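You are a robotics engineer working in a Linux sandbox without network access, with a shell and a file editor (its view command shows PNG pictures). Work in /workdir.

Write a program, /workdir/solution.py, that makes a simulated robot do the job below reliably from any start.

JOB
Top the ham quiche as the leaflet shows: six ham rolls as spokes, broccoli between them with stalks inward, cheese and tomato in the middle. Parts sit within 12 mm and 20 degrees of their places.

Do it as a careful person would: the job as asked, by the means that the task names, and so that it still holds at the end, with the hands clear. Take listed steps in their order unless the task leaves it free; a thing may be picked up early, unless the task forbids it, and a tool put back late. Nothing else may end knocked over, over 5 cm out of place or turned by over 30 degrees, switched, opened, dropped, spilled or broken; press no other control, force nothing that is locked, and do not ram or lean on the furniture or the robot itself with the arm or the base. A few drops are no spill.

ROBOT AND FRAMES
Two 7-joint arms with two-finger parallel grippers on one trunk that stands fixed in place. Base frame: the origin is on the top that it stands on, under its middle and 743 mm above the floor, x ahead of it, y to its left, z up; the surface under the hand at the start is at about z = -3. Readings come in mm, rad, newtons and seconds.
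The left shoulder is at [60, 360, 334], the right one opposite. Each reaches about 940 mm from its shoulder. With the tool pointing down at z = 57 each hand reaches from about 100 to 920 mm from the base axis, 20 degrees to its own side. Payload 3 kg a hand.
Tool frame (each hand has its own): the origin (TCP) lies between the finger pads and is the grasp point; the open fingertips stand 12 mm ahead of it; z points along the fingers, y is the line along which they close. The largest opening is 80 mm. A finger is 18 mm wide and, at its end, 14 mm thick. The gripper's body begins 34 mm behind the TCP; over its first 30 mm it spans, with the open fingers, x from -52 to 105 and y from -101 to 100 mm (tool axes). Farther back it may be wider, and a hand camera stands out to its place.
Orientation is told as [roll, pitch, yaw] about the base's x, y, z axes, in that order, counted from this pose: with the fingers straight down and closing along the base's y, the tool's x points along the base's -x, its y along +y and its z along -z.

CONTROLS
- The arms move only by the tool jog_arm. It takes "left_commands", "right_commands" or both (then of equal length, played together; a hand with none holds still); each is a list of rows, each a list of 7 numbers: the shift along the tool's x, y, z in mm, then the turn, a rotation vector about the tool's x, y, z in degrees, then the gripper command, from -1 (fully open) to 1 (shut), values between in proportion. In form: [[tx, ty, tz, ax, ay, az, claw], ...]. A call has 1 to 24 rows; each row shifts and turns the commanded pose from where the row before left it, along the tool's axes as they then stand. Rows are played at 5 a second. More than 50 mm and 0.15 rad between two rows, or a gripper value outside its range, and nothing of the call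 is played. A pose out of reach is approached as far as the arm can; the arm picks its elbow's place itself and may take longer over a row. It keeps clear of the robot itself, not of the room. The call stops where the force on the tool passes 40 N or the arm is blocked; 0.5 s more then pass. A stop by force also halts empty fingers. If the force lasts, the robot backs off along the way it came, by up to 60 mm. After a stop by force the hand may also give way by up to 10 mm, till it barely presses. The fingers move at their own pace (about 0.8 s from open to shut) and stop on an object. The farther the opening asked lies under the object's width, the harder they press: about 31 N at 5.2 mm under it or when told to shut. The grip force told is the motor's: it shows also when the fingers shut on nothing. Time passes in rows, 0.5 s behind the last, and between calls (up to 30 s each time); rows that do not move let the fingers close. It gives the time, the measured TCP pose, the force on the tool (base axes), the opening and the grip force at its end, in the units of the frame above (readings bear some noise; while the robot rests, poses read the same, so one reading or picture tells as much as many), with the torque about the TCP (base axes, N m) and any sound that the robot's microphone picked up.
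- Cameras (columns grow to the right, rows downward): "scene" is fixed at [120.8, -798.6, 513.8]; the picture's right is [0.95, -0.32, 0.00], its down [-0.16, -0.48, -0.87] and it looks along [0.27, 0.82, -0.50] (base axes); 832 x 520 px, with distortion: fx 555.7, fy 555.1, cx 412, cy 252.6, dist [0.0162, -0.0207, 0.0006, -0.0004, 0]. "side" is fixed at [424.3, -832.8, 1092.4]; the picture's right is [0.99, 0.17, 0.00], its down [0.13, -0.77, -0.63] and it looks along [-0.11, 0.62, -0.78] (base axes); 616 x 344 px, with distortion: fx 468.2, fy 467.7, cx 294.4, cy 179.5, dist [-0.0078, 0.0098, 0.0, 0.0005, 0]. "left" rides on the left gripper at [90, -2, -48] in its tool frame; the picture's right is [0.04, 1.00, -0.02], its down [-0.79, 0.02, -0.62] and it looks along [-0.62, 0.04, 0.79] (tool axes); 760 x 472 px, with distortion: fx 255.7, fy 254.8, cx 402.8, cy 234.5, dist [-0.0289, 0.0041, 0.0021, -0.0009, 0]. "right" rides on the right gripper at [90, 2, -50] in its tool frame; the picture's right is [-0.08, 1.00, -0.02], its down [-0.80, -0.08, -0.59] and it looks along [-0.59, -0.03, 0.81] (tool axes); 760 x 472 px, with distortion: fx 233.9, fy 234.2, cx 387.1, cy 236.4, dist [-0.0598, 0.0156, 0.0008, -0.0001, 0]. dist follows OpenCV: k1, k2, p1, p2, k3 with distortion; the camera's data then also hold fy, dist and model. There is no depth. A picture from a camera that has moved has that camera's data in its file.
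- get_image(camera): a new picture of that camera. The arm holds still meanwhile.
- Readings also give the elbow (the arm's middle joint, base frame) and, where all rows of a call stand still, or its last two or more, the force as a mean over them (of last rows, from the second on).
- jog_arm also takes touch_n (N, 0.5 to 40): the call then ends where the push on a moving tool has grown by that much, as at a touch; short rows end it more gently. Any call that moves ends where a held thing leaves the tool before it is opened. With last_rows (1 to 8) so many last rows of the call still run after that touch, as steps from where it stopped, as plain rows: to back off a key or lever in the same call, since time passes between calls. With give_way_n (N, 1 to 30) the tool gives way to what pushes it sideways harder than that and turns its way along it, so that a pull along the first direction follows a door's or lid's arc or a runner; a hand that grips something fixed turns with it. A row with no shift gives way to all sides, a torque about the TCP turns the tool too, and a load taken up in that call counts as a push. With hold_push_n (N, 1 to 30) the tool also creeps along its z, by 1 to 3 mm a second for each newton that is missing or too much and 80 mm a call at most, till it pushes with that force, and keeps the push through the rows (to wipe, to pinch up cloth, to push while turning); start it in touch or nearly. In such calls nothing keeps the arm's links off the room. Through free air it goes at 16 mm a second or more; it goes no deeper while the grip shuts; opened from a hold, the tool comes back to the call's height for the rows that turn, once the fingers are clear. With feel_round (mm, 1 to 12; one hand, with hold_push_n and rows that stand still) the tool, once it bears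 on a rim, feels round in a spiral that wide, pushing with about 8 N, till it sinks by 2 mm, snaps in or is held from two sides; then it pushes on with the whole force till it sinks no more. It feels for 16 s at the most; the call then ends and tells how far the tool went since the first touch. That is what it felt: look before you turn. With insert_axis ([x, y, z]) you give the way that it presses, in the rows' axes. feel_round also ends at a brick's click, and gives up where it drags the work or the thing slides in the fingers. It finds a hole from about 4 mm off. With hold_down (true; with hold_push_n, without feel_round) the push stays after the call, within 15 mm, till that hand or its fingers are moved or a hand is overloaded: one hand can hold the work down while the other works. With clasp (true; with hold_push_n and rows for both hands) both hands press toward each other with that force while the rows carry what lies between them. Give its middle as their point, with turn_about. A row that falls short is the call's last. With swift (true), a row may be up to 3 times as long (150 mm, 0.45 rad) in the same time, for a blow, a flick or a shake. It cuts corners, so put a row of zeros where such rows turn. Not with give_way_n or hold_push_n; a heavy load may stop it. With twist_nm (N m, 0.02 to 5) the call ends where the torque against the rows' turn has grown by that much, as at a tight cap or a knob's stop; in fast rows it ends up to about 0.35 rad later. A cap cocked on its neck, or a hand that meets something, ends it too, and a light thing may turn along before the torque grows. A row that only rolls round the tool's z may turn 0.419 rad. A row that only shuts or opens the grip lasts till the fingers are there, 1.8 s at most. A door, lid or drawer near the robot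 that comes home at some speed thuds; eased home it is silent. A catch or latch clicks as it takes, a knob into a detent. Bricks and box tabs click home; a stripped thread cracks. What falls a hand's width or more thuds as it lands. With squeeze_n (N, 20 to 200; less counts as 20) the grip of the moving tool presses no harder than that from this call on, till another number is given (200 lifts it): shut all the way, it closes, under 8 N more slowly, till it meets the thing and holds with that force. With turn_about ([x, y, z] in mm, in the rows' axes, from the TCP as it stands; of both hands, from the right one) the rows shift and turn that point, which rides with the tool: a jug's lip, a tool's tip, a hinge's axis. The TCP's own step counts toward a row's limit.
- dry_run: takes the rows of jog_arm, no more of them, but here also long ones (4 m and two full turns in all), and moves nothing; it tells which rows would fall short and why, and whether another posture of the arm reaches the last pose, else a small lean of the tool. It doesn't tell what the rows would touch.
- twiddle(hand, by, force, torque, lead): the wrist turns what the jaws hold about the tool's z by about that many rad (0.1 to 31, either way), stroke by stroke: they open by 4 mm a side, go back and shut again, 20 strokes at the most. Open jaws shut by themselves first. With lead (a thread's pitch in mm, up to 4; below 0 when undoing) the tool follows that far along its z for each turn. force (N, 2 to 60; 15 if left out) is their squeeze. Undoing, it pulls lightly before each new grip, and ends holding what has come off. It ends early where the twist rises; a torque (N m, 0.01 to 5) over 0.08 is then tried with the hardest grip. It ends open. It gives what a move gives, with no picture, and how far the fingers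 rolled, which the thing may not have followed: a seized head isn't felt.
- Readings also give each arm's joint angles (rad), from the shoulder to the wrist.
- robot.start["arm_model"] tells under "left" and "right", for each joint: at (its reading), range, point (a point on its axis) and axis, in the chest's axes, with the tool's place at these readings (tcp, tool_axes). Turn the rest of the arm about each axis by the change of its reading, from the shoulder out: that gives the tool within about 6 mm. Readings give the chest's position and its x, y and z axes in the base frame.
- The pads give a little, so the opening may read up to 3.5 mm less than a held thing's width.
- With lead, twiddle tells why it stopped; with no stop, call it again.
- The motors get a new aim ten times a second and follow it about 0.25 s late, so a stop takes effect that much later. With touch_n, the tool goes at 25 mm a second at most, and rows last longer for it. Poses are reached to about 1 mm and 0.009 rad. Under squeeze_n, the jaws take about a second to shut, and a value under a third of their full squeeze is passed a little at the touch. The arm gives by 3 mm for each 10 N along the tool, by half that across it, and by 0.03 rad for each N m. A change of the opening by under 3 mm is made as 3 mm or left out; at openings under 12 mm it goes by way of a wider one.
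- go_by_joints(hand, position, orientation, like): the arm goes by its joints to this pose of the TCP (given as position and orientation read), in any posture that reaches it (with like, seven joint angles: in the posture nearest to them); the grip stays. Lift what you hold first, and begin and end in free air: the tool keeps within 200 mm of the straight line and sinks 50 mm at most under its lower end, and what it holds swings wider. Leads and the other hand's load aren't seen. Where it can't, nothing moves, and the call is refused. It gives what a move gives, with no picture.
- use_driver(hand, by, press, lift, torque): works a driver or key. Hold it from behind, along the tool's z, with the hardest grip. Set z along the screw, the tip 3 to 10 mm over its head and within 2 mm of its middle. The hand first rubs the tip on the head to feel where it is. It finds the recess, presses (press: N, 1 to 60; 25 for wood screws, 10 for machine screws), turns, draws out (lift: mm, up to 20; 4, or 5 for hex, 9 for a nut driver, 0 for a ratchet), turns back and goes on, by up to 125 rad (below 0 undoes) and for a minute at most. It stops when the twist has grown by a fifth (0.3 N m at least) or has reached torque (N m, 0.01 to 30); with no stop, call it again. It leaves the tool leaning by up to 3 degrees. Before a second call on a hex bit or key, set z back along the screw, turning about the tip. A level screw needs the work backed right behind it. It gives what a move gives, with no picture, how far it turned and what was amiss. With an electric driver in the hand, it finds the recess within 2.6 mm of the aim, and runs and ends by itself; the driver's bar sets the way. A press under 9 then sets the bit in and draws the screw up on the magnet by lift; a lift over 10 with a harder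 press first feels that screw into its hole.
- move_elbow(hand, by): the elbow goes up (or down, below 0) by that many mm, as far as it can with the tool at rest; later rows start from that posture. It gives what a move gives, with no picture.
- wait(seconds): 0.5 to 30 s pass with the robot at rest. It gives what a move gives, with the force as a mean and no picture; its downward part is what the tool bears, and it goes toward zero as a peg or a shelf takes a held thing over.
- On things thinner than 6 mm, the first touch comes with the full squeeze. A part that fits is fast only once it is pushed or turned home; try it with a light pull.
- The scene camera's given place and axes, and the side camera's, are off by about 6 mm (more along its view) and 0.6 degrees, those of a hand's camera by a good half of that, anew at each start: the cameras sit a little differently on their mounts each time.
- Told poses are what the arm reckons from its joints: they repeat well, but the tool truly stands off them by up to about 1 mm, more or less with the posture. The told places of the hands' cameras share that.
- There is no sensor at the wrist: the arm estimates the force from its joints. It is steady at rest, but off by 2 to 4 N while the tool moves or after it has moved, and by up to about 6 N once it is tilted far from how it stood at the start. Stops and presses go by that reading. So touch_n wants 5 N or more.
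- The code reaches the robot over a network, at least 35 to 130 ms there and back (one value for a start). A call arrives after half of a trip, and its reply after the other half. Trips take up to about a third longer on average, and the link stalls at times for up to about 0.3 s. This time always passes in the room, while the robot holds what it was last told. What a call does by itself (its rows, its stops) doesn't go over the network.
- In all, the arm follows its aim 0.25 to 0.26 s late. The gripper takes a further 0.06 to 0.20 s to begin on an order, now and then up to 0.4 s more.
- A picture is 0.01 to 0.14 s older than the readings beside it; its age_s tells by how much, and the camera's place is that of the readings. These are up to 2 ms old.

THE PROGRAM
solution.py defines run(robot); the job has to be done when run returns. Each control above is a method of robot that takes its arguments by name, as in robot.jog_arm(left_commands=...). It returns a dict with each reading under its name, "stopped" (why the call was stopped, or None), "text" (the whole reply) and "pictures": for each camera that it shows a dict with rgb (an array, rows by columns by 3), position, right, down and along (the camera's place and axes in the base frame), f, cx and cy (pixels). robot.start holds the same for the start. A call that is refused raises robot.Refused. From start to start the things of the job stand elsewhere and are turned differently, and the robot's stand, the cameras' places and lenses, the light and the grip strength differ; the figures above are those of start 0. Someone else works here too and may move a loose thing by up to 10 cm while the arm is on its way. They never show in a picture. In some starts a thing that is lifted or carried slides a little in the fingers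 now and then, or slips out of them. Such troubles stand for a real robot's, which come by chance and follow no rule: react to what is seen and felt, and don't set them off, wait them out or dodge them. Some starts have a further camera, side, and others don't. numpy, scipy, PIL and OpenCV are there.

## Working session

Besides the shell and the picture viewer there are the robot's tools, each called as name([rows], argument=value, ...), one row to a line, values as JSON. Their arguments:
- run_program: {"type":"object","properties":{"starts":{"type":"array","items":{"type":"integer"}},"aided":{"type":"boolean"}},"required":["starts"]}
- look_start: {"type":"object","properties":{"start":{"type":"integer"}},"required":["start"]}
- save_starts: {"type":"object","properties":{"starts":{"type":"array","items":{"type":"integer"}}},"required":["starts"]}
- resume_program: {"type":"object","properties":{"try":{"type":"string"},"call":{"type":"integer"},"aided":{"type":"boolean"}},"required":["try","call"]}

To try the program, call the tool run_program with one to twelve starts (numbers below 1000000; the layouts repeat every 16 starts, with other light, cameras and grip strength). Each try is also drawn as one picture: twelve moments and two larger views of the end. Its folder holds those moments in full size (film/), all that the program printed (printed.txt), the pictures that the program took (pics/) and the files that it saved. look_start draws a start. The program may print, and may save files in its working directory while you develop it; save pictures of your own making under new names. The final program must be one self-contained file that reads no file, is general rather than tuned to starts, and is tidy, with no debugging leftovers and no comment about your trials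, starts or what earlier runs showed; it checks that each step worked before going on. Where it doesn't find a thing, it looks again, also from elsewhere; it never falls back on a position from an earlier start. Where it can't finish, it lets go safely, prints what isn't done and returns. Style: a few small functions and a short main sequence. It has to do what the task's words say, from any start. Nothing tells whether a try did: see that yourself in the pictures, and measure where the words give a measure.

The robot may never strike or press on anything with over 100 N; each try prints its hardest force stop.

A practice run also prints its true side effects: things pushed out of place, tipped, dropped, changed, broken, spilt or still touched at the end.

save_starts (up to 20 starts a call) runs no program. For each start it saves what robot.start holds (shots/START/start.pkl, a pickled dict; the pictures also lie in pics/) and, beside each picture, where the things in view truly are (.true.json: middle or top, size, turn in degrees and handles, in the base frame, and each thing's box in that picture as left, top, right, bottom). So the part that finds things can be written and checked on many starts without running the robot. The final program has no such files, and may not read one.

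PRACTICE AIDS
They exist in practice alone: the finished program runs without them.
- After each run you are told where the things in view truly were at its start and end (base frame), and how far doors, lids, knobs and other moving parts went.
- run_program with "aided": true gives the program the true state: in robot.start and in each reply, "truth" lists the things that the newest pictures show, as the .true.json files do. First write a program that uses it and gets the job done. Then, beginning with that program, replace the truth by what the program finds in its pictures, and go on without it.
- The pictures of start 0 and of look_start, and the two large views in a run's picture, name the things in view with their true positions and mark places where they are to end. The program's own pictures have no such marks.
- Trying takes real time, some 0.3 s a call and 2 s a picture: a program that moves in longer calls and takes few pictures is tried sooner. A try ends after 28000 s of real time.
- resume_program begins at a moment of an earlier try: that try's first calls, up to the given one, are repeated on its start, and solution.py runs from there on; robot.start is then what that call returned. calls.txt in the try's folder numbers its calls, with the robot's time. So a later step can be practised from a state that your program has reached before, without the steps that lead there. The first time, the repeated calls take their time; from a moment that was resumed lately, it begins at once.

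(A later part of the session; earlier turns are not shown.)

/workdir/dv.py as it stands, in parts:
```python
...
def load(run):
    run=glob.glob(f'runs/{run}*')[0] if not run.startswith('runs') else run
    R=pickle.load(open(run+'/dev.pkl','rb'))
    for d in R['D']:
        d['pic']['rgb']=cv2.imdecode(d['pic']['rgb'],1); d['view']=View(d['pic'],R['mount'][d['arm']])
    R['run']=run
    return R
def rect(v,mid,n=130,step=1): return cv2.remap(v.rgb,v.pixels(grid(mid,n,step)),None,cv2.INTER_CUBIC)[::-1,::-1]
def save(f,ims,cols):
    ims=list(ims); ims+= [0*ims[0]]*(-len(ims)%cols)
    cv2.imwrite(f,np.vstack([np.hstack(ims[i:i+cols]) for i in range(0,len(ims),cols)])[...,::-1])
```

run_program(starts=[292,299,293,308,296,298])

```text
start 292: the program ran to its end; ended at 1154 s after 727 calls; force stops 0; side effects: none; picture: runs/061_start292/film.png
truly, at the start (base frame, mm): ham quiche middle [321.0, -19.0, 18.0], turned -103.0 degrees; broccoli floret middle [287.0, 344.0, 7.0], turned 105.0 degrees; broccoli floret middle [190.0, 360.0, 3.0], turned -58.0 degrees; broccoli floret middle [277.0, 241.0, 7.0], turned 138.0 degrees; broccoli floret middle [381.0, 483.0, 3.0], turned -64.0 degrees; broccoli floret middle [352.0, 305.0, 7.0], turned -28.0 degrees; broccoli floret middle [330.0, 246.0, 7.0], turned 135.0 degrees; ham roll middle [291.0, -187.0, 13.0], turned 157.0 degrees; ham roll middle [298.0, -242.0, 13.0], turned 3.0 degrees; ham roll middle [284.0, -297.0, 13.0], turned -162.0 degrees; ham roll middle [369.0, -183.0, 13.0], turned -53.0 degrees; ham roll middle [388.0, -231.0, 13.0], turned 16.0 degrees; ham roll middle [380.0, -297.0, 13.0], turned -123.0 degrees; goat cheese round middle [311.0, -432.0, 6.0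], turned -46.0 degrees; cherry tomato half middle [231.0, -306.0, 8.0], turned 146.0 degrees; quiche leaflet middle [599.0, 88.0, 127.0], turned -87.0 degrees
truly, at the end (base frame, mm): ham quiche middle [321.0, -18.0, 18.0], turned -103.0 degrees; broccoli floret middle [290.0, 34.0, 29.0], turned 118.0 degrees; broccoli floret middle [257.0, -19.0, 29.0], turned -179.0 degrees; broccoli floret middle [385.0, -19.0, 29.0], turned -1.0 degrees; broccoli floret middle [354.0, -72.0, 29.0], turned -59.0 degrees; broccoli floret middle [290.0, -72.0, 29.0], turned -119.0 degrees; broccoli floret middle [355.0, 39.0, 29.0], turned 60.0 degrees; ham roll middle [321.0, 39.0, 29.0], turned 90.0 degrees; ham roll middle [321.0, -73.0, 29.0], turned 90.0 degrees; ham roll middle [371.0, 11.0, 29.0], turned -150.0 degrees; ham roll middle [273.0, 11.0, 29.0], turned -30.0 degrees; ham roll middle [369.0, -47.0, 29.0], turned 150.0 degrees; ham roll middle [270.0, -47.0, 29.0], turned -150.0 degrees; goat cheese round middle [322.0, -20.0, 27.0], turned 133.0 degrees; cherry tomato half middle [324.0, -16.0, 42.0], turned 180.0 degrees; small juice bottle middle [332.0, 690.0, 46.0], turned 96.0 degrees
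ham roll: the fingers got no proper hold of the ham roll; looking again
The quiche is topped.

start 299: the program ran to its end; ended at 1020 s after 617 calls; force stops 0; side effects: none; picture: runs/061_start299/film.png
truly, at the start (base frame, mm): ham quiche middle [331.0, 143.0, 21.0], turned 175.0 degrees; broccoli floret middle [281.0, 516.0, 10.0], turned -146.0 degrees; broccoli floret middle [298.0, 458.0, 10.0], turned -134.0 degrees; broccoli floret middle [303.0, 379.0, 10.0], turned -72.0 degrees; broccoli floret middle [379.0, 499.0, 10.0], turned 135.0 degrees; broccoli floret middle [341.0, 457.0, 10.0], turned -131.0 degrees; broccoli floret middle [377.0, 384.0, 10.0], turned 57.0 degrees; ham roll middle [305.0, -29.0, 15.0], turned -135.0 degrees; ham roll middle [276.0, -93.0, 15.0], turned -176.0 degrees; ham roll middle [275.0, -168.0, 15.0], turned 45.0 degrees; ham roll middle [368.0, -46.0, 15.0], turned -63.0 degrees; ham roll middle [347.0, -97.0, 15.0], turned 163.0 degrees; ham roll middle [375.0, -138.0, 15.0], turned 22.0 degrees; goat cheese round middle [373.0, -206.0, 14.0], turned -113.0 degrees; cherry tomato half middle [286.0, -214.0, 16.0], turned 60.0 degrees; quiche leaflet middle [588.0, 140.0, 130.0], turned -90.0 degrees
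truly, at the end (base frame, mm): ham quiche middle [331.0, 143.0, 21.0], turned 175.0 degrees; broccoli floret middle [392.0, 145.0, 32.0], turned 1.0 degrees; broccoli floret middle [268.0, 144.0, 32.0], turned 178.0 degrees; broccoli floret middle [359.0, 85.0, 32.0], turned -52.0 degrees; broccoli floret middle [361.0, 197.0, 32.0], turned 58.0 degrees; broccoli floret middle [298.0, 198.0, 32.0], turned 119.0 degrees; broccoli floret middle [299.0, 88.0, 32.0], turned -120.0 degrees; ham roll middle [331.0, 86.0, 31.0], turned -90.0 degrees; ham roll middle [285.0, 170.0, 31.0], turned 150.0 degrees; ham roll middle [379.0, 115.0, 31.0], turned 150.0 degrees; ham roll middle [379.0, 169.0, 31.0], turned -150.0 degrees; ham roll middle [330.0, 198.0, 31.0], turned 90.0 degrees; ham roll middle [281.0, 114.0, 31.0], turned 30.0 degrees; goat cheese round middle [330.0, 143.0, 30.0], turned -83.0 degrees; cherry tomato half middle [331.0, 143.0, 45.0], turned 60.0 degrees; small jam pot middle [304.0, 828.0, 19.0], turned 91.0 degrees
truly, parts that move: window handle turns from 0 (shut) to 90 (open) degrees: 0 at the start, 0 to 0 on the way, 0 at the end
The quiche is topped.

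start 293: the program ran to its end; ended at 1251 s after 850 calls; force stops 0; side effects: none; picture: runs/061_start293/film.png
truly, at the start (base frame, mm): ham quiche middle [272.0, 147.0, 19.0], turned -123.0 degrees; broccoli floret middle [313.0, 499.0, 8.0], turned -68.0 degrees; broccoli floret middle [265.0, 434.0, 8.0], turned 45.0 degrees; broccoli floret middle [270.0, 385.0, 8.0], turned 16.0 degrees; broccoli floret middle [388.0, 480.0, 8.0], turned 106.0 degrees; broccoli floret middle [376.0, 400.0, 8.0], turned 88.0 degrees; broccoli floret middle [336.0, 363.0, 8.0], turned -172.0 degrees; ham roll middle [127.0, -57.0, 13.0], turned -25.0 degrees; ham roll middle [120.0, -104.0, 13.0], turned -15.0 degrees; ham roll middle [90.0, -153.0, 13.0], turned -10.0 degrees; ham roll middle [211.0, -51.0, 13.0], turned 157.0 degrees; ham roll middle [209.0, -106.0, 13.0], turned 10.0 degrees; ham roll middle [184.0, -168.0, 13.0], turned 50.0 degrees; goat cheese round middle [10.0, -243.0, 8.0], turned -159.0 degrees; cherry tomato half middle [58.0, -72.0, 10.0], turned -63.0 degrees; quiche leaflet middle [498.0, 68.0, 128.0], turned -104.0 degrees
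truly, at the end (base frame, mm): ham quiche middle [272.0, 147.0, 19.0], turned -123.0 degrees; broccoli floret middle [242.0, 91.0, 30.0], turned -120.0 degrees; broccoli floret middle [302.0, 199.0, 30.0], turned 63.0 degrees; broccoli floret middle [210.0, 146.0, 30.0], turned 178.0 degrees; broccoli floret middle [240.0, 198.0, 30.0], turned 124.0 degrees; broccoli floret middle [304.0, 94.0, 30.0], turned -61.0 degrees; broccoli floret middle [338.0, 146.0, 30.0], turned 2.0 degrees; ham roll middle [223.0, 120.0, 29.0], turned -150.0 degrees; ham roll middle [321.0, 119.0, 29.0], turned 150.0 degrees; ham roll middle [272.0, 91.0, 29.0], turned 90.0 degrees; ham roll middle [273.0, 202.0, 29.0], turned 90.0 degrees; ham roll middle [318.0, 175.0, 29.0], turned 30.0 degrees; ham roll middle [225.0, 175.0, 29.0], turned 150.0 degrees; goat cheese round middle [273.0, 147.0, 28.0], turned -160.0 degrees; cherry tomato half middle [274.0, 147.0, 43.0], turned 92.0 degrees; window handle middle [565.0, -439.0, 482.0], turned to 0.0 degrees (shut 0.0, open 90.0)
truly, parts that move: window handle turns from 0 (shut) to 90 (open) degrees: 0 at the start, 0 to 0 on the way, 0 at the end
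broccoli floret: stopped in row 9 (left hand): the held thing left the tool; looking again
The quiche is topped.

start 308: the program ran to its end; ended at 1252 s after 805 calls; force stops 0; side effects: none; picture: runs/061_start308/film.png
truly, at the start (base frame, mm): ham quiche middle [321.0, -19.0, 18.0], turned -103.0 degrees; broccoli floret middle [287.0, 344.0, 7.0], turned 105.0 degrees; broccoli floret middle [190.0, 360.0, 3.0], turned -58.0 degrees; broccoli floret middle [277.0, 241.0, 7.0], turned 138.0 degrees; broccoli floret middle [381.0, 483.0, 3.0], turned -64.0 degrees; broccoli floret middle [352.0, 305.0, 7.0], turned -28.0 degrees; broccoli floret middle [330.0, 246.0, 7.0], turned 135.0 degrees; ham roll middle [291.0, -187.0, 13.0], turned 157.0 degrees; ham roll middle [298.0, -242.0, 13.0], turned 3.0 degrees; ham roll middle [284.0, -297.0, 13.0], turned -162.0 degrees; ham roll middle [369.0, -183.0, 13.0], turned -53.0 degrees; ham roll middle [388.0, -231.0, 13.0], turned 16.0 degrees; ham roll middle [380.0, -297.0, 13.0], turned -123.0 degrees; goat cheese round middle [311.0, -432.0, 6.0], turned -46.0 degrees; cherry tomato half middle [231.0, -306.0, 8.0], turned 146.0 degrees; quiche leaflet middle [599.0, 88.0, 127.0], turned -87.0 degrees
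truly, at the end (base frame, mm): ham quiche middle [321.0, -19.0, 18.0], turned -103.0 degrees; broccoli floret middle [289.0, 34.0, 29.0], turned 120.0 degrees; broccoli floret middle [258.0, -20.0, 29.0], turned -179.0 degrees; broccoli floret middle [385.0, -21.0, 29.0], turned -1.0 degrees; broccoli floret middle [350.0, -73.0, 29.0], turned -61.0 degrees; broccoli floret middle [290.0, -74.0, 29.0], turned -120.0 degrees; broccoli floret middle [353.0, 33.0, 29.0], turned 57.0 degrees; ham roll middle [367.0, -48.0, 29.0], turned 150.0 degrees; ham roll middle [272.0, -48.0, 29.0], turned 31.0 degrees; ham roll middle [320.0, 35.0, 29.0], turned -90.0 degrees; ham roll middle [321.0, -76.0, 29.0], turned -90.0 degrees; ham roll middle [370.0, 9.0, 29.0], turned -150.0 degrees; ham roll middle [273.0, 8.0, 29.0], turned -30.0 degrees; goat cheese round middle [323.0, -22.0, 27.0], turned 134.0 degrees; cherry tomato half middle [319.0, -17.0, 42.0], turned -91.0 degrees; small juice bottle middle [332.0, 690.0, 46.0], turned 96.0 degrees
ham roll: the ham roll is not where it was; looking again
ham roll: stopped in row 8 (left hand): the held thing left the tool; looking again
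The quiche is topped.

start 296: the program ran to its end; ended at 2089 s after 1439 calls; force stops 0; side effects: none; picture: runs/061_start296/film.png
truly, at the start (base frame, mm): ham quiche middle [339.0, -104.0, 22.0], turned -82.0 degrees; broccoli floret middle [280.0, 240.0, 11.0], turned -66.0 degrees; broccoli floret middle [164.0, 246.0, 7.0], turned 66.0 degrees; broccoli floret middle [313.0, 62.0, 7.0], turned 135.0 degrees; broccoli floret middle [320.0, 270.0, 11.0], turned -44.0 degrees; broccoli floret middle [273.0, 195.0, 11.0], turned -153.0 degrees; broccoli floret middle [336.0, 125.0, 11.0], turned -100.0 degrees; ham roll middle [315.0, -306.0, 17.0], turned -145.0 degrees; ham roll middle [321.0, -388.0, 17.0], turned 90.0 degrees; ham roll middle [371.0, -415.0, 17.0], turned -153.0 degrees; ham roll middle [394.0, -275.0, 17.0], turned -105.0 degrees; ham roll middle [422.0, -334.0, 17.0], turned 11.0 degrees; ham roll middle [446.0, -388.0, 17.0], turned -31.0 degrees; goat cheese round middle [338.0, -515.0, 12.0], turned -57.0 degrees; cherry tomato half middle [239.0, -369.0, 7.0], turned -59.0 degrees; ham board middle [394.0, -385.0, 4.0], turned -66.0 degrees
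truly, at the end (base frame, mm): ham quiche middle [337.0, -106.0, 22.0], turned -81.0 degrees; broccoli floret middle [302.0, -62.0, 32.0], turned 109.0 degrees; broccoli floret middle [401.0, -103.0, 33.0], turned 3.0 degrees; broccoli floret middle [369.0, -50.0, 33.0], turned 61.0 degrees; broccoli floret middle [273.0, -108.0, 33.0], turned 175.0 degrees; broccoli floret middle [370.0, -160.0, 33.0], turned -54.0 degrees; broccoli floret middle [309.0, -161.0, 33.0], turned -117.0 degrees; ham roll middle [290.0, -136.0, 33.0], turned -149.0 degrees; ham roll middle [385.0, -132.0, 33.0], turned 152.0 degrees; ham roll middle [338.0, -53.0, 33.0], turned -89.0 degrees; ham roll middle [385.0, -77.0, 33.0], turned -149.0 degrees; ham roll middle [339.0, -161.0, 33.0], turned 92.0 degrees; ham roll middle [283.0, -82.0, 33.0], turned -36.0 degrees; goat cheese round middle [338.0, -104.0, 31.0], turned 8.0 degrees; cherry tomato half middle [337.0, -103.0, 46.0], turned -27.0 degrees; small juice bottle middle [302.0, 595.0, 50.0], turned 99.0 degrees
broccoli floret: stopped in row 13 (left hand): the held thing left the tool; looking again
broccoli floret: the fingers got no proper hold of the broccoli floret; looking again
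broccoli floret: stopped in row 13 (right hand): the force on the tool changed by as much as was asked; looking again
broccoli floret: stopped in row 16 (right hand): the force on the tool changed by as much as was asked; looking again
broccoli floret: stopped in row 14 (right hand): the force on the tool changed by as much as was asked; looking again
ham roll: the fingers got no proper hold of the ham roll; looking again
broccoli floret: stopped in row 13 (left hand): the force on the tool changed by as much as was asked; looking again
broccoli floret: stopped in row 14 (right hand): the force on the tool changed by as much as was asked; looking again
broccoli floret: stopped in row 16 (right hand): the force on the tool changed by as much as was asked; looking again
broccoli floret: stopped in row 16 (right hand): the force on the tool changed by as much as was asked; looking again
The quiche is topped.

start 298: the program ran to its end; ended at 1086 s after 662 calls; force stops 0; side effects: none; picture: runs/061_start298/film.png
truly, at the start (base frame, mm): ham quiche middle [320.0, -100.0, 20.0], turned -59.0 degrees; broccoli floret middle [217.0, 241.0, 9.0], turned 71.0 degrees; broccoli floret middle [202.0, 172.0, 9.0], turned -20.0 degrees; broccoli floret middle [218.0, 110.0, 9.0], turned -66.0 degrees; broccoli floret middle [301.0, 246.0, 9.0], turned 111.0 degrees; broccoli floret middle [279.0, 50.0, 5.0], turned -53.0 degrees; broccoli floret middle [314.0, 136.0, 9.0], turned 124.0 degrees; ham roll middle [309.0, -292.0, 14.0], turned 168.0 degrees; ham roll middle [321.0, -356.0, 14.0], turned 120.0 degrees; ham roll middle [325.0, -422.0, 14.0], turned 2.0 degrees; ham roll middle [413.0, -317.0, 14.0], turned 0.0 degrees; ham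 roll middle [408.0, -363.0, 14.0], turned -27.0 degrees; ham roll middle [402.0, -427.0, 14.0], turned 20.0 degrees; goat cheese round middle [407.0, -513.0, 13.0], turned 32.0 degrees; cherry tomato half middle [210.0, -394.0, 5.0], turned -79.0 degrees; quiche leaflet middle [577.0, -85.0, 129.0], turned -77.0 degrees
truly, at the end (base frame, mm): ham quiche middle [320.0, -100.0, 20.0], turned -59.0 degrees; broccoli floret middle [289.0, -45.0, 31.0], turned 118.0 degrees; broccoli floret middle [290.0, -154.0, 31.0], turned -119.0 degrees; broccoli floret middle [350.0, -154.0, 31.0], turned -60.0 degrees; broccoli floret middle [383.0, -100.0, 31.0], turned 0.0 degrees; broccoli floret middle [257.0, -100.0, 31.0], turned -180.0 degrees; broccoli floret middle [351.0, -51.0, 31.0], turned 58.0 degrees; ham roll middle [273.0, -127.0, 30.0], turned -149.0 degrees; ham roll middle [319.0, -42.0, 30.0], turned 90.0 degrees; ham roll middle [367.0, -72.0, 30.0], turned 30.0 degrees; ham roll middle [370.0, -128.0, 30.0], turned 150.0 degrees; ham roll middle [273.0, -72.0, 30.0], turned 150.0 degrees; ham roll middle [321.0, -156.0, 30.0], turned 90.0 degrees; goat cheese round middle [321.0, -100.0, 29.0], turned 57.0 degrees; cherry tomato half middle [323.0, -100.0, 44.0], turned -109.0 degrees; small juice bottle middle [241.0, 579.0, 48.0], turned 101.0 degrees
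The quiche is topped.
```

```bash
cd /workdir && cp core.py core_061.py && grep -vE "^ *[0-9]+ (loose|  straight|plan)" runs/061_start296/log.txt | awk '$1>380' | cut -c1-230 | head -120
```

```text
  383   low [370.6, -50.1, 38.7, 50.0, 0.0] err [0.1, -0.0, 0.5] F [1.2, -0.1, 1.6] w 21.4 15.6 J [1.1, 0.4, -0.2, 2.6, 0.3, 0.2, -0.3]
  391 laid [340.4, -104.7] c0:1.3,0.8,0(0.86) b60:7.6,-3.8,28(0.52)
  395 LEVELS 3 b[377.8,-50.6,37.0]88(0.52)
  395 MOVE call 293 right b[377.8,-50.6,37.0]88(0.52) (5.5, -10) (0.0, 0.0, 5.0, -6.0) room 3.7 -> [308.0, -51.0, 44.0, 110.0, 0.0] room 6.2
  407   low [376.7, -51.0, 46.1, 77.7, 0.0] err [-0.4, 0.2, -0.4] F [-0.1, 0.8, 1.2] w 32.1 0.2 J [1.1, 0.4, -0.3, 2.6, 0.4, 0.3, -0.8]
  408   grip 0.0 25.2 16.9
  417 TROUBLE in jog stopped in row 14 (right hand): the force on the tool changed by as mu 
  417   low [308.2, -51.0, 43.7, 110.0, 0.0] err [-0.4, 0.5, 1.7] F [-0.6, 0.6, -0.2] w 25.0 17.9 J [1.1, 0.3, -0.2, 2.7, 0.3, 0.2, -1.2]
  426 laid [341.0, -104.7] c0:1.1,1.0,0(0.86) b120:14.8,7.6,-106(0.49)
  431 LEVELS 3 b[297.3,-44.1,33.6]14(0.49)
  431 SLIDE call 316 p[303.6,195.1,22.6]0(0.69) 0 goals []
  431 slid False
  431 MOVE call 318 right b[297.3,-44.1,33.6]14(0.49) (0, 90) (0.0, 20.0, 5.0, -3.0) room -1.8 -> [335.0, 193.0, 24.0, 120.0, 20.0] room 14.0
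  446 TROUBLE in jog stopped in row 13 (right hand): the force on the tool changed by as mu 
  501 laid [340.0, -104.5] c0:1.2,0.9,0(0.86) b120:14.9,6.5,-117(0.47)
  505 LEVELS 3 b[297.2,-43.3,33.6]3(0.47)
  505 SLIDE call 371 p[303.6,195.1,22.6]0(0.69) 0 goals []
  505 slid False
  505 MOVE call 373 right b[297.2,-43.3,33.6]3(0.47) (8, -30) (0.0, -15.0, 5.0, 3.0) room 0.1 -> [305.0, -40.0, 60.0, 90.0, -15.0] room 3.4
  518 TROUBLE in jog stopped in row 16 (right hand): the force on the tool changed by as mu 
  572 laid [340.0, -104.2] c0:1.1,0.9,0(0.86) b120:14.9,6.8,-105(0.54)
  576 LEVELS 3 b[296.9,-43.2,33.6]15(0.54)
  576 SLIDE call 426 p[303.6,195.1,22.6]0(0.69) 0 goals []
  576 slid False
  576 MOVE call 428 right b[296.9,-43.2,33.6]15(0.54) (0, 90) (0.0, 20.0, 5.0, -3.0) room -1.4 -> [335.0, 193.0, 24.0, 120.0, 20.0] room 14.0
  592 TROUBLE in jog stopped in row 14 (right hand): the force on the tool changed by as mu 
  648 laid [339.2, -103.9] c0:1.4,1.0,0(0.86) b120:5.8,1.5,-12(0.50)
  652 LEVELS 3 b[305.3,-48.1,33.6]108(0.50)
  652 MOVE call 483 right b[305.3,-48.1,33.6]108(0.50) (5.5, 10) (0.0, 0.0, 5.0, -6.0) room 7.5 -> [309.0, -49.0, 44.0, 130.0, 0.0] room 6.8
  665   low [306.4, -48.2, 42.7, 118.2, 0.0] err [-0.2, -0.0, 1.5] F [-0.8, 0.0, -0.5] w 34.5 0.1 J [0.6, 0.3, 0.2, 2.7, -0.3, 0.2, -0.9]
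  666   grip 0.0 25.2 16.8
  676   low [308.8, -49.2, 43.7, 130.0, 0.0] err [0.5, 0.5, -0.1] F [-1.3, 0.5, -0.2] w 25.2 16.7 J [0.6, 0.3, 0.2, 2.7, -0.4, 0.2, -1.1]
  687 laid [339.4, -103.8] c0:1.3,1.0,0(0.86) b120:1.2,0.9,-8(0.51)
  697 MOVE call 508 left b[274.2,194.1,11.1]204(0.69) (5.5, -10) (0.0, -15.0, 2.5, 0.0) room 16.4 -> [374.0, -163.0, 49.0, 290.0, -15.0] room 3.5
  710   low [268.5, 191.9, 19.6, 193.2, -15.0] err [-1.2, 0.4, -0.0] F [0.1, -0.6, 3.6] w 40.5 0.0 J [1.2, 0.2, -0.4, 2.9, 1.1, 0.4, -3.2]
  711   grip 0.0 24.7 16.9
  723   low [373.6, -163.2, 49.1, 290.0, -15.0] err [-0.2, -0.2, 0.6] F [-0.8, -2.2, 3.4] w 24.7 16.4 J [1.3, 0.6, -0.2, 2.1, 0.7, 0.2, -0.7]
  731 laid [339.3, -105.1] c0:1.2,0.9,0(0.88) b300:4.8,-0.4,4(0.74) b120:1.2,0.8,-8(0.52)
  731 SLIDE call 527 p[303.6,195.1,22.6]0(0.69) 0 goals []
  731 slid False
  754   low [338.9, 135.8, 17.7, 260.9, 0.0] err [-0.2, 0.2, 0.9] F [2.1, -0.5, 2.4] w 15.1 0.1 J [0.7, 0.3, -0.0, 2.8, 0.2, 0.0, -1.2]
  758 STROKE True left b[337.0,124.0,11.1]261(0.71) [339.0, 136.0, 18.0, 261.0, 0.0] [299.0, 142.0]
  808 laid [339.7, -105.1] c0:1.0,1.0,0(0.88) b300:4.9,-0.4,4(0.75) b120:1.5,0.8,-9(0.50)
  808 SLIDE call 572 p[304.0,195.0,22.6]0(0.69) 0 goals []
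  808 slid False
  826   low [303.4, 129.2, 17.7, 322.6, 0.0] err [-0.1, 0.1, -0.1] F [0.9, -1.6, 3.8] w 15.1 0.1 J [0.6, 0.3, -0.0, 2.8, -0.5, -0.0, 0.5]
  830 STROKE True left b[315.3,120.1,11.1]323(0.67) [303.0, 129.0, 18.0, 323.0, 0.0] [328.0, 161.0]
  878 laid [339.6, -105.0] c0:1.1,1.0,0(0.88) b300:4.9,-0.3,4(0.75) b120:1.1,0.8,-9(0.50)
  888 MOVE call 619 left b[328.9,128.4,11.1]255(0.72) (5.5, 0) (0.0, 0.0, 5.0, -6.0) room 3.7 -> [308.0, -159.0, 44.0, 240.0, 0.0] room 10.3
  898   low [329.0, 128.7, 20.2, 254.6, 0.0] err [0.1, -0.5, 0.6] F [-0.6, -1.2, 3.6] w 32.1 0.1 J [0.8, 0.3, -0.0, 2.8, 0.3, 0.0, -1.3]
  899   grip 0.0 24.8 16.8
  909   low [308.4, -159.2, 43.7, 240.0, 0.0] err [0.4, -0.6, 0.6] F [-0.7, -1.0, 3.1] w 24.8 15.7 J [1.2, 0.6, -0.1, 2.1, 0.1, 0.5, -1.0]
  920 laid [339.4, -105.1] c0:1.1,1.0,0(0.88) b240:3.1,2.0,1(0.73) b300:4.8,-0.4,4(0.72) b120:1.2,0.6,-8(0.51)
  920 SLIDE call 638 p[303.8,195.1,22.6]0(0.70) 0 goals []
  920 slid False
  920 MOVE call 640 left b[320.5,269.7,11.1]316(0.80) (5.5, -10) (0.0, 20.0, 2.5, 6.0) room 1.7 -> [265.0, -104.0, 53.0, 170.0, 20.0] room 4.1
  934   low [327.9, 261.1, 20.0, 306.1, 20.0] err [-0.1, -1.3, -0.0] F [0.0, -1.3, 3.4] w 30.9 0.1 J [1.1, 0.3, -0.6, 2.8, 0.1, 0.4, -0.5]
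  936   grip 0.0 24.5 16.8
  950   low [265.0, -104.0, 52.5, 170.0, 20.0] err [-0.5, 0.1, 0.2] F [0.9, -2.3, 1.4] w 24.5 16.9 J [1.9, 0.5, -0.6, 2.5, -0.1, 0.1, -1.9]
  963 laid [339.4, -105.1] c0:1.2,0.9,0(0.88) b300:4.7,-0.3,5(0.76) b180:2.8,-0.4,-2(0.73) b240:3.3,2.0,1(0.72) b120:1.5,0.5,-8(0.50)
  963 SLIDE call 660 p[303.8,195.1,22.6]0(0.70) 110 goals [[344.0, 209.8, 22.6]]
  980   low [375.2, 221.2, 25.6, 20.1, 0.0] err [0.5, 0.4, 0.1] F [-0.2, -1.7, 4.1] w 24.0 0.0 J [0.5, 0.3, -0.0, 2.8, 0.2, 0.0, 0.6]
  986 STROKE True left p[303.8,195.1,22.6]0(0.70) [375.0, 221.0, 26.0, 20.0, 0.0] [429.0, 241.0]
  986 slid True
 1035 laid [339.7, -104.8] c0:1.2,1.0,0(0.88) b300:4.9,-0.4,4(0.74) b240:3.1,2.0,2(0.73) b180:2.8,-0.5,-2(0.73) b120:1.5,0.7,-9(0.50)
 1047 MOVE call 715 right b[165.8,245.4,7.1]67(0.74) (0, 90) (0.0, -15.0, 2.5, 0.0) room 5.3 -> [343.0, 147.0, 21.0, 90.0, -15.0] room 12.5
 1063   low [165.2, 246.1, 15.6, 159.8, -15.0] err [-0.1, 0.4, -0.5] F [-0.1, -0.6, 0.0] w 43.5 0.0 J [0.9, 0.8, 0.5, 1.9, -0.2, 0.5, -1.4]
 1064   grip 0.0 35.9 15.4
 1076   low [343.0, 147.3, 20.6, 90.0, -15.0] err [0.2, 0.7, 1.1] F [-0.5, -1.0, 0.7] w 35.9 15.7 J [0.8, 0.6, 0.3, 2.2, -0.0, 0.1, -0.6]
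 1136 laid [339.5, -105.2] c0:1.2,1.1,0(0.88) b300:4.8,-0.1,4(0.75) b180:2.8,-0.6,-2(0.73) b240:3.2,2.1,2(0.73) b120:1.2,0.6,-8(0.49)
 1144 MOVE call 773 left b[343.7,146.1,11.1]-0(0.79) (5.5, 0) (0.0, 0.0, 2.5, 0.0) room 6.1 -> [408.0, -105.0, 41.0, 0.0, 0.0] room 5.0
 1152   low [349.2, 146.3, 17.7, -0.0, 0.0] err [0.3, -0.5, 0.4] F [-0.2, 0.0, 3.4] w 33.0 0.2 J [0.7, 0.3, 0.0, 2.8, 0.2, 0.0, 0.5]
 1153   grip 0.0 25.3 16.3
 1164   low [408.0, -105.2, 41.2, 0.0, 0.0] err [0.2, -0.2, -0.0] F [1.3, 0.7, 1.7] w 25.3 16.7 J [1.0, 0.6, -0.0, 2.1, 0.0, 0.5, 0.9]
 1172 laid [339.4, -105.2] c0:1.1,1.0,0(0.88) b300:4.7,-0.3,4(0.77) b240:3.1,2.1,1(0.74) b0:4.8,0.2,2(0.73) b180:3.0,-0.6,-2(0.72) b120:1.5,0.7,-8(0.51)
 1172 SLIDE call 791 p[342.7,207.2,22.6]0(0.70) 61 goals [[303.6, 238.1, 22.6]]
 1195   low [283.1, 254.4, 25.6, 141.6, 0.0] err [-0.4, 0.1, -0.1] F [0.0, 0.7, 0.1] w 23.6 0.0 J [0.9, 0.8, 0.3, 1.8, -0.4, 0.6, -1.0]
 1201 STROKE True right p[342.7,207.2,22.6]0(0.70) [283.0, 254.0, 26.0, 142.0, 0.0] [233.0, 294.0]
 1201 slid True
 1258 laid [339.7, -105.0] c0:1.0,0.9,0(0.88) b300:4.8,-0.3,4(0.76) b240:3.2,1.9,1(0.73) b180:2.9,-0.4,-2(0.73) b0:4.8,0.2,2(0.72) b120:1.3,0.8,-8(0.50)
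 1266 MOVE call 848 left b[314.0,61.2,7.1]136(0.76) (5.5, 0) (180.0, 0.0, 2.5, 3.0) room 5.6 -> [372.0, -48.0, 41.0, 240.0, 0.0] room 7.0
 1275   low [311.9, 63.4, 13.7, 315.7, 0.0] err [0.4, -0.1, 0.2] F [0.5, 0.8, 3.0] w 32.1 0.1 J [0.8, 0.4, 0.0, 2.7, 0.0, 0.1, 0.1]
 1276   grip 0.0 25.3 17.0
 1288   low [372.4, -48.2, 41.2, 240.0, 0.0] err [-0.4, -0.1, -0.5] F [0.5, -1.3, 2.0] w 25.3 16.7 J [0.8, 0.5, 0.1, 2.3, -0.2, 0.4, -1.1]
 1299 laid [339.3, -105.3] c0:1.1,1.1,0(0.88) b300:4.7,-0.2,4(0.76) b240:3.1,1.9,1(0.73) b0:4.7,0.4,2(0.73) b180:3.1,-0.8,-2(0.71) b60:4.0,-0.7,0(0.71) b120:1.5,0.5,-8(0.52)
 1299 laid [339.3, -105.2] c0:1.1,1.1,0(0.88) b300:4.8,-0.3,4(0.76) b0:4.6,0.3,2(0.73) b240:3.1,1.9,1(0.73) b60:3.9,-0.7,0(0.71) b180:3.1,-0.7,-2(0.71) b120:1.5,0.5,-9(0.53)
 1299 MOVE call 870 left h[315.3,-305.4,16.6]35(0.86) (0, 0) (180.0, 0.0, 5.0, 0.0) room 14.6 -> [291.0, -133.0, 56.0, 570.0, 0.0] room 7.6
 1314   low [314.4, -306.2, 26.2, 215.6, 0.0] err [0.2, 1.2, 0.1] F [1.0, -1.1, 2.6] w 32.1 0.0 J [1.0, 1.0, 0.3, 1.5, -0.4, 0.8, -1.1]
 1316   grip 15.3 17.3 13.4
 1325   low [290.8, -133.2, 55.7, 570.0, 0.0] err [0.6, -0.9, -0.0] F [-0.1, -0.2, 3.6] w 17.3 13.6 J [0.8, 0.5, 0.3, 2.2, -0.4, 0.5, -1.2]
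 1337 laid [339.5, -105.1] c0:1.0,1.0,0(0.88) b300:4.9,-0.2,4(0.73) b240:3.1,2.1,1(0.73) b0:4.6,0.2,1(0.73) b180:3.0,-0.5,-2(0.72) b60:4.1,-0.7,-0(0.71) b120:11.5,6.2,-111(0.51) h210:4.6,1.2,1(0.55)
 1342 LEVELS 3 b[298.6,-46.7,33.6]9(0.51)
 1342 MOVE call 898 left h[322.5,-388.7,16.6]90(0.83) (0, 0) (180.0, 0.0, 5.0, -3.0) room 13.0 -> [385.0, -132.0, 56.0, 690.0, 0.0] room 7.5
 1352   low [322.4, -387.0, 26.2, 270.0, 0.0] err [-0.3, 0.4, 0.7] F [1.1, -0.6, 2.0] w 31.3 0.1 J [1.1, 1.3, 0.2, 0.8, -0.3, 1.1, -0.3]
 1353   grip 15.3 17.3 13.0
 1364   low [385.4, -131.6, 55.7, 690.0, 0.0] err [-0.5, -0.7, -0.8] F [0.8, -0.8, 1.2] w 17.3 13.1 J [0.9, 0.6, 0.0, 2.1, -0.0, 0.5, 0.5]
 1371 laid [339.4, -105.2] c0:1.2,1.0,0(0.89) b0:4.6,0.2,1(0.74) b240:3.1,2.0,1(0.74) b300:4.7,-0.3,4(0.74) b60:4.0,-0.7,0(0.73) b180:2.9,-0.6,-2(0.72) b120:1.4,0.4,-8(0.50) h210:4.5,1.1,1(0.57) h330:3.4,-0.2,-0(0.51)
 1383 MOVE call 922 right h[371.4,-415.1,16.6]27(0.85) (0, 0) (0.0, 0.0, 5.0, 0.0) room 30.0 -> [339.0, -49.0, 56.0, 90.0, 0.0] room 5.6
 1391   low [372.1, -414.7, 26.2, 26.9, 0.0] err [-0.3, 0.7, -0.1] F [-0.8, 1.1, 0.8] w 32.6 0.1 J [-0.1, 0.3, 0.0, 2.9, 0.3, -0.0, -0.9]
 1392   grip 15.3 17.3 13.4
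 1403   low [339.4, -49.2, 55.7, 90.0, 0.0] err [1.3, -0.8, -0.6] F [-0.9, -0.9, 1.6] w 17.2 12.7 J [0.7, 0.3, 0.1, 2.6, -0.1, 0.2, -0.7]
 1412 laid [339.7, -103.7] c0:1.2,1.1,0(0.88) b300:4.8,-0.3,5(0.76) b240:3.1,2.1,0(0.76) b0:4.4,0.2,2(0.74) b180:3.3,-0.2,-2(0.74) b60:4.0,-0.6,-0(0.74) b120:-6.6,15.9,-28(0.71) h90:0.2,-0.9,-0(0.63) h210:3.8,0.7,2(0.61) h330:2.9,
 1417 LEVELS 3 b[300.1,-66.8,36.7]92(0.71)
 1417 MOVE call 948 right h[393.9,-274.5,16.6]74(0.83) (0, 0) (0.0, 0.0, 5.0, 0.0) room 15.5 -> [388.0, -76.0, 56.0, 30.0, 0.0] room 6.6
 1426   low [394.1, -273.8, 26.2, 72.9, 0.0] err [-0.6, 0.3, -0.5] F [-0.9, 2.0, 0.3] w 32.0 0.2 J [0.5, 0.3, -0.1, 2.8, 0.5, 0.0, -1.4]
 1428   grip 15.3 17.3 12.4
 1438   low [388.2, -75.7, 55.7, 30.0, 0.0] err [-1.0, -0.7, -0.0] F [0.2, -0.1, 0.6] w 17.3 12.1 J [1.0, 0.3, -0.2, 2.6, 0.2, 0.3, 0.0]
 1446 laid [339.4, -103.6] c0:1.4,1.2,0(0.88) b240:3.0,2.2,1(0.77) b300:4.8,-0.3,5(0.77) b180:3.1,-0.3,-3(0.76) b60:4.2,-0.7,-0(0.73) b0:4.6,0.3,3(0.73) b120:-6.7,15.6,-29(0.71) h90:0.4,-1.0,0(0.64) h210:3.7,1.4,1(0.61) h330:3.1,-
 1451 LEVELS 3 b[300.2,-67.1,37.5]91(0.71)
 1451 MOVE call 974 right h[424.2,-334.4,16.6]12(0.87) (0, 0) (0.0, 0.0, 5.0, 0.0) room 8.2 -> [339.0, -160.0, 56.0, 450.0, 0.0] room 4.7
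 1461   low [424.8, -334.2, 26.2, 11.9, 0.0] err [-0.4, 0.2, 0.2] F [0.3, 1.5, -0.4] w 27.0 0.1 J [0.6, 0.3, -0.4, 2.7, 0.9, 0.2, -0.8]
 1462   grip 15.3 17.3 14.0
 1473   low [339.4, -159.6, 55.7, 450.0, 0.0] err [0.2, 0.9, 0.7] F [-0.4, 1.8, 0.0] w 17.3 12.8 J [1.3, 0.2, -0.5, 2.8, 0.5, 0.2, -1.3]
 1482 laid [339.3, -103.7] c0:1.3,1.3,0(0.87) b240:3.0,2.2,1(0.76) b0:4.5,0.3,3(0.75) b60:4.1,-0.6,-0(0.75) b180:2.9,-0.2,-3(0.75) b300:4.7,-0.3,5(0.74) b120:-6.7,15.6,-29(0.73) h270:4.5,1.2,-0(0.68) h90:0.1,-0.8,-0(0.63) h210:3.8
 1488 LEVELS 3 b[300.3,-67.1,37.5]91(0.73)
 1494 MOVE call 1002 right h[447.5,-389.4,16.6]150(0.86) (0, 0) (180.0, 0.0, 5.0, 0.0) room 30.0 -> [396.0, -297.0, 27.0, 450.0, 0.0] room 28.0
 1503   low [447.8, -389.6, 26.2, 330.0, 0.0] err [-0.9, -0.1, 0.1] F [0.3, 1.8, 0.0] w 32.1 0.1 J [0.2, 0.3, -0.2, 2.7, 0.5, 0.1, 0.0]
 1504 TROUBLE in pick the fingers got no proper hold of the ham roll 
 1556 laid [339.5, -103.7] c0:1.2,1.2,0(0.89) b240:2.8,2.1,1(0.77) b300:4.4,-0.3,5(0.76) b180:2.7,-0.3,-2(0.74) b60:3.9,-0.6,0(0.74) b0:4.3,0.4,2(0.73) b120:-6.7,15.7,-28(0.72) h270:4.2,1.0,0(0.69) h90:0.1,-0.9,-1(0.61) h210:3.9,1
 1561 LEVELS 3 b[300.3,-66.9,37.2]92(0.72)
```

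```bash
cd /workdir && wc -l s3.txt; grep -E "FAIL|r30|STUCK|Error" s3.txt | sed -E 's/h\([lr] r[02] p-?[0-9]+ d[0-9]+\)/h/g' | cut -c1-300
```

```text
160 s3.txt
L4 s2 048_start228 ok   16s c b b b b b SLIDEp43 SLIDEp24 STUCK b(l STOP r3 p48 d1) b h h h h h h t
L4 s4 052_start244 ok   23s c b b b b b SLIDEp43 SLIDEp24 STUCK b(l STOP r3 p48 d1) b h h h h h h t(r r0 p40 d4)
L11 s6 059_start267 ok   38s c b b b b(l STOP r3 p0 d1) b b(l STOP r3 p48 d1) b STUCK b(l STOP r3 p20 d1) b h h h h h h t
L4 s8 059_start260 ok   14s c b b b b b SLIDEp43 SLIDEp24 STUCK b(l STOP r3 p48 d1) b h h h h h h t(r r0 p40 d4)
L4 s9 059_start260 ok   15s c b b b b b SLIDEp43 SLIDEp24 STUCK b(l STOP r3 p48 d1) b h h h h h h t(r r0 p40 d4)
L4 s10 052_start244 FAIL 17s c b b b b b SLIDEp43 SLIDEp24 STUCK [([190.0, 359.0, 3.0], -61)]
```

```bash
cd /workdir && cat dv.py; grep -vE "^ *[0-9]+ (  straight|plan)" runs/061_start296/log.txt | awk '$1>250 && $1<392' | cut -c1-260; echo ...; grep -vE "^ *[0-9]+ (loose|  straight|plan|SLIDE|slid)" runs/061_start296/log.txt | awk '$1>1560' | sed -E 's/laid.*(b120[^ ]*).*/laid \1/; s/ J \[.*//' | cut -c1-170
```

```text
import pickle,cv2,numpy as np,sys,glob
import core as C
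from core import *
np.set_printoptions(precision=1,suppress=True,linewidth=200)
KN={'goat cheese round':CHEESE,'ham roll':HAM,'broccoli floret':FLORET,'cherry tomato half':TOMATO,'ham quiche':QUICHE}
def load(run):
    run=glob.glob(f'runs/{run}*')[0] if not run.startswith('runs') else run
    R=pickle.load(open(run+'/dev.pkl','rb'))
    for d in R['D']:
        d['pic']['rgb']=cv2.imdecode(d['pic']['rgb'],1); d['view']=View(d['pic'],R['mount'][d['arm']])
    R['run']=run
    return R
def rect(v,mid,n=130,step=1): return cv2.remap(v.rgb,v.pixels(grid(mid,n,step)),None,cv2.INTER_CUBIC)[::-1,::-1]
def save(f,ims,cols):
    ims=list(ims); ims+= [0*ims[0]]*(-len(ims)%cols)
    cv2.imwrite(f,np.vstack([np.hstack(ims[i:i+cols]) for i in range(0,len(ims),cols)])[...,::-1])
  263 laid [340.6, -106.1] c0:1.1,0.9,0(0.89) b240:-22.9,-4.5,-117(0.56)
  268 LEVELS 3 b[318.5,-135.6,33.6]123(0.56)
  283 MOVE call 209 right b[318.5,-135.6,33.6]123(0.56) (0, 90) (180.0, 0.0, 2.5, -3.0) room 8.5 -> [335.0, 193.0, 19.0, 480.0, 0.0] room 13.2
  292   low [315.9, -137.2, 40.2, 392.8, 0.0] err [0.7, -0.2, -0.5] F [-0.1, 0.2, -0.1] w 46.8 0.1 J [0.5, 0.2, 0.1, 2.9, -0.3, 0.1, 0.4]
  294 TROUBLE in pick the fingers got no proper hold of the broccoli floret 
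  325 loose -1 q[340.6,-106.1,21.1]0(1.00) B[395.7,-386.2,3.6]113(0.72) h[424.2,-334.6,16.6]12(0.87) h[315.3,-305.1,16.6]35(0.86) h[371.3,-415.1,16.6]27(0.85) h[447.2,-389.4,16.6]150(0.85) h[393.9,-274.5,16.6]74(0.84) h[322.3,-388.4,16.6]90(0.83) t[240.6,-369.
  350 laid [340.2, -104.8] c0:1.3,0.8,0(0.86) b240:-14.9,4.1,-123(0.60)
  354 LEVELS 3 b[322.7,-144.8,35.7]117(0.60)
  362 MOVE call 268 right b[322.7,-144.8,35.7]117(0.60) (5.5, -10) (0.0, 0.0, 0.0, -6.0) room 3.8 -> [371.0, -50.0, 39.0, 50.0, 0.0] room 5.1
  371   low [322.0, -145.7, 39.8, 106.6, 0.0] err [-0.2, -0.3, -0.6] F [-1.3, 0.8, -0.1] w 31.6 0.1 J [0.8, 0.2, -0.1, 2.9, 0.3, 0.1, -1.4]
  373   grip 0.0 21.4 16.5
  383   low [370.6, -50.1, 38.7, 50.0, 0.0] err [0.1, -0.0, 0.5] F [1.2, -0.1, 1.6] w 21.4 15.6 J [1.1, 0.4, -0.2, 2.6, 0.3, 0.2, -0.3]
  391 laid [340.4, -104.7] c0:1.3,0.8,0(0.86) b60:7.6,-3.8,28(0.52)
...
 1561 LEVELS 3 b[300.3,-66.9,37.2]92(0.72)
 1561 MOVE call 1059 right h[410.1,-301.5,16.6]146(0.84) (-10, 0) (0.0, 0.0, 5.0, 0.0) room 30.0 -> [395.0, -306.0, 27.0, 90.0, 0.0] room 30.0
 1575   low [417.5, -306.6, 26.2, 145.6, 0.0] err [0.1, 0.3, 0.3] F [0.0, 0.9, 0.2] w 32.1 0.0
 1576   grip 15.3 17.3 13.5
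 1587   low [395.0, -306.0, 27.2, 90.0, 0.0] err [-1.0, -0.4, -0.0] F [-0.7, 2.6, 0.4] w 17.3 13.2
 1641 laid b120:-6.5,15.8,-28(0.71)
 1646 LEVELS 3 b[300.1,-66.3,36.1]92(0.71)
 1646 MOVE call 1123 right h[393.7,-297.2,16.6]90(0.83) (-10, 0) (0.0, -15.0, 5.0, 0.0) room 30.0 -> [300.0, -81.0, 60.0, 150.0, -15.0] room 3.3
 1658   low [393.7, -306.1, 28.1, 89.9, -15.0] err [-0.7, -0.8, 1.2] F [-0.8, 0.5, 0.9] w 33.0 0.1
 1659   grip 15.3 17.2 12.0
 1671   low [299.7, -80.5, 59.6, 150.0, -15.0] err [1.3, 0.0, -0.1] F [-0.9, 0.1, 0.6] w 17.2 12.0
 1681 laid b120:-5.5,13.6,-20(0.68)
 1687 LEVELS 3 b[300.5,-63.5,33.6]100(0.68)
 1691 laid b120:-5.4,13.8,-19(0.69)
 1697 LEVELS 3 b[301.0,-64.4,36.0]101(0.69)
 1706 MOVE call 1164 left t[240.7,-369.7,7.1]0(0.84) (0, 30) (180.0, 0.0, 2.5, 0.0) room 24.4 -> [339.0, -104.0, 60.0, 240.0, 0.0] room 30.0
 1719   low [239.2, -370.4, 13.7, 210.0, 0.0] err [-0.7, -0.8, 0.3] F [2.2, 0.1, 2.0] w 42.7 0.0
 1721   grip 24.0 26.4 14.2
 1732   low [339.4, -103.9, 60.2, 240.0, 0.0] err [-0.7, 0.2, -0.5] F [1.3, -1.5, 1.0] w 26.4 14.1
 1742 laid b120:-5.1,13.5,-19(0.67)
 1748 LEVELS 3 b[301.6,-65.1,36.4]101(0.67) h[281.6,-80.4,33.1]139(0.59)
 1753 laid b120:-5.2,13.5,-19(0.66)
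 1758 LEVELS 3 b[301.4,-64.9,35.9]101(0.66) h[281.5,-80.4,33.1]139(0.61)
 1763 laid b120:-5.4,13.6,-20(0.66)
 1768 LEVELS 3 b[301.8,-65.1,36.1]100(0.66) h[281.8,-80.4,33.1]139(0.57)
 1780 MOVE call 1214 left b[301.8,-65.1,36.1]100(0.66) (5.5, -10) (180.0, 0.0, 5.0, -6.0) room -0.4 -> [303.0, -40.0, 56.0, 290.0, 0.0] room 3.4
 1789 TROUBLE in jog stopped in row 13 (left hand): the force on the tool changed by as muc 
 1847 laid b120:-5.0,13.3,-19(0.70)
 1853 LEVELS 3 b[301.2,-63.8,36.0]101(0.70)
 1853 MOVE call 1273 right b[301.2,-63.8,36.0]101(0.70) (5.5, -10) (0.0, 0.0, 5.0, 6.0) room 0.3 -> [303.0, -39.0, 56.0, 110.0, 0.0] room 3.4
 1869 TROUBLE in jog stopped in row 14 (right hand): the force on the tool changed by as mu 
 1925 laid b120:-4.4,11.7,-18(0.69)
 1930 LEVELS 3 b[301.7,-63.5,36.7]102(0.69)
 1930 MOVE call 1330 right b[301.7,-63.5,36.7]102(0.69) (5.5, -10) (0.0, 0.0, 5.0, 6.0) room 0.6 -> [303.0, -40.0, 56.0, 110.0, 0.0] room 3.2
 1946 TROUBLE in jog stopped in row 16 (right hand): the force on the tool changed by as mu 
 1998 laid b120:-4.0,11.1,-14(0.69)
 2004 LEVELS 3 b[301.5,-63.4,36.5]106(0.69)
 2004 MOVE call 1385 right b[301.5,-63.4,36.5]106(0.69) (5.5, -10) (0.0, -15.0, 5.0, 3.0) room 0.6 -> [303.0, -43.0, 60.0, 110.0, -15.0] room 5.7
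 2020 TROUBLE in jog stopped in row 16 (right hand): the force on the tool changed by as mu 
 2076 laid b120:-3.3,10.1,-14(0.70)
 2076 laid b120:-3.2,10.0,-15(0.70)
 2076 laid b120:-3.3,10.1,-14(0.70)
 2089 END real 2886s cpu 553s
```

```bash
cd /workdir && python3 - <<'EOF'
from dv import *
R=load('runs/061_start296')
ims=[]
for t in (263,350,391,426,501,648,687,1299,1337,1412,1681,2076):
    d=min((d for d in R['D'] if d['tag']=='inspect'),key=lambda d:abs(d['clock']-t))
    im=np.ascontiguousarray(rect(d['view'],[339,-104,34],165,.66)); cv2.putText(im,str(t),(5,20),0,.7,(255,255,0),2); ims.append(im)
save('a.png',ims,4)
EOF
```

```text
(no output)
```

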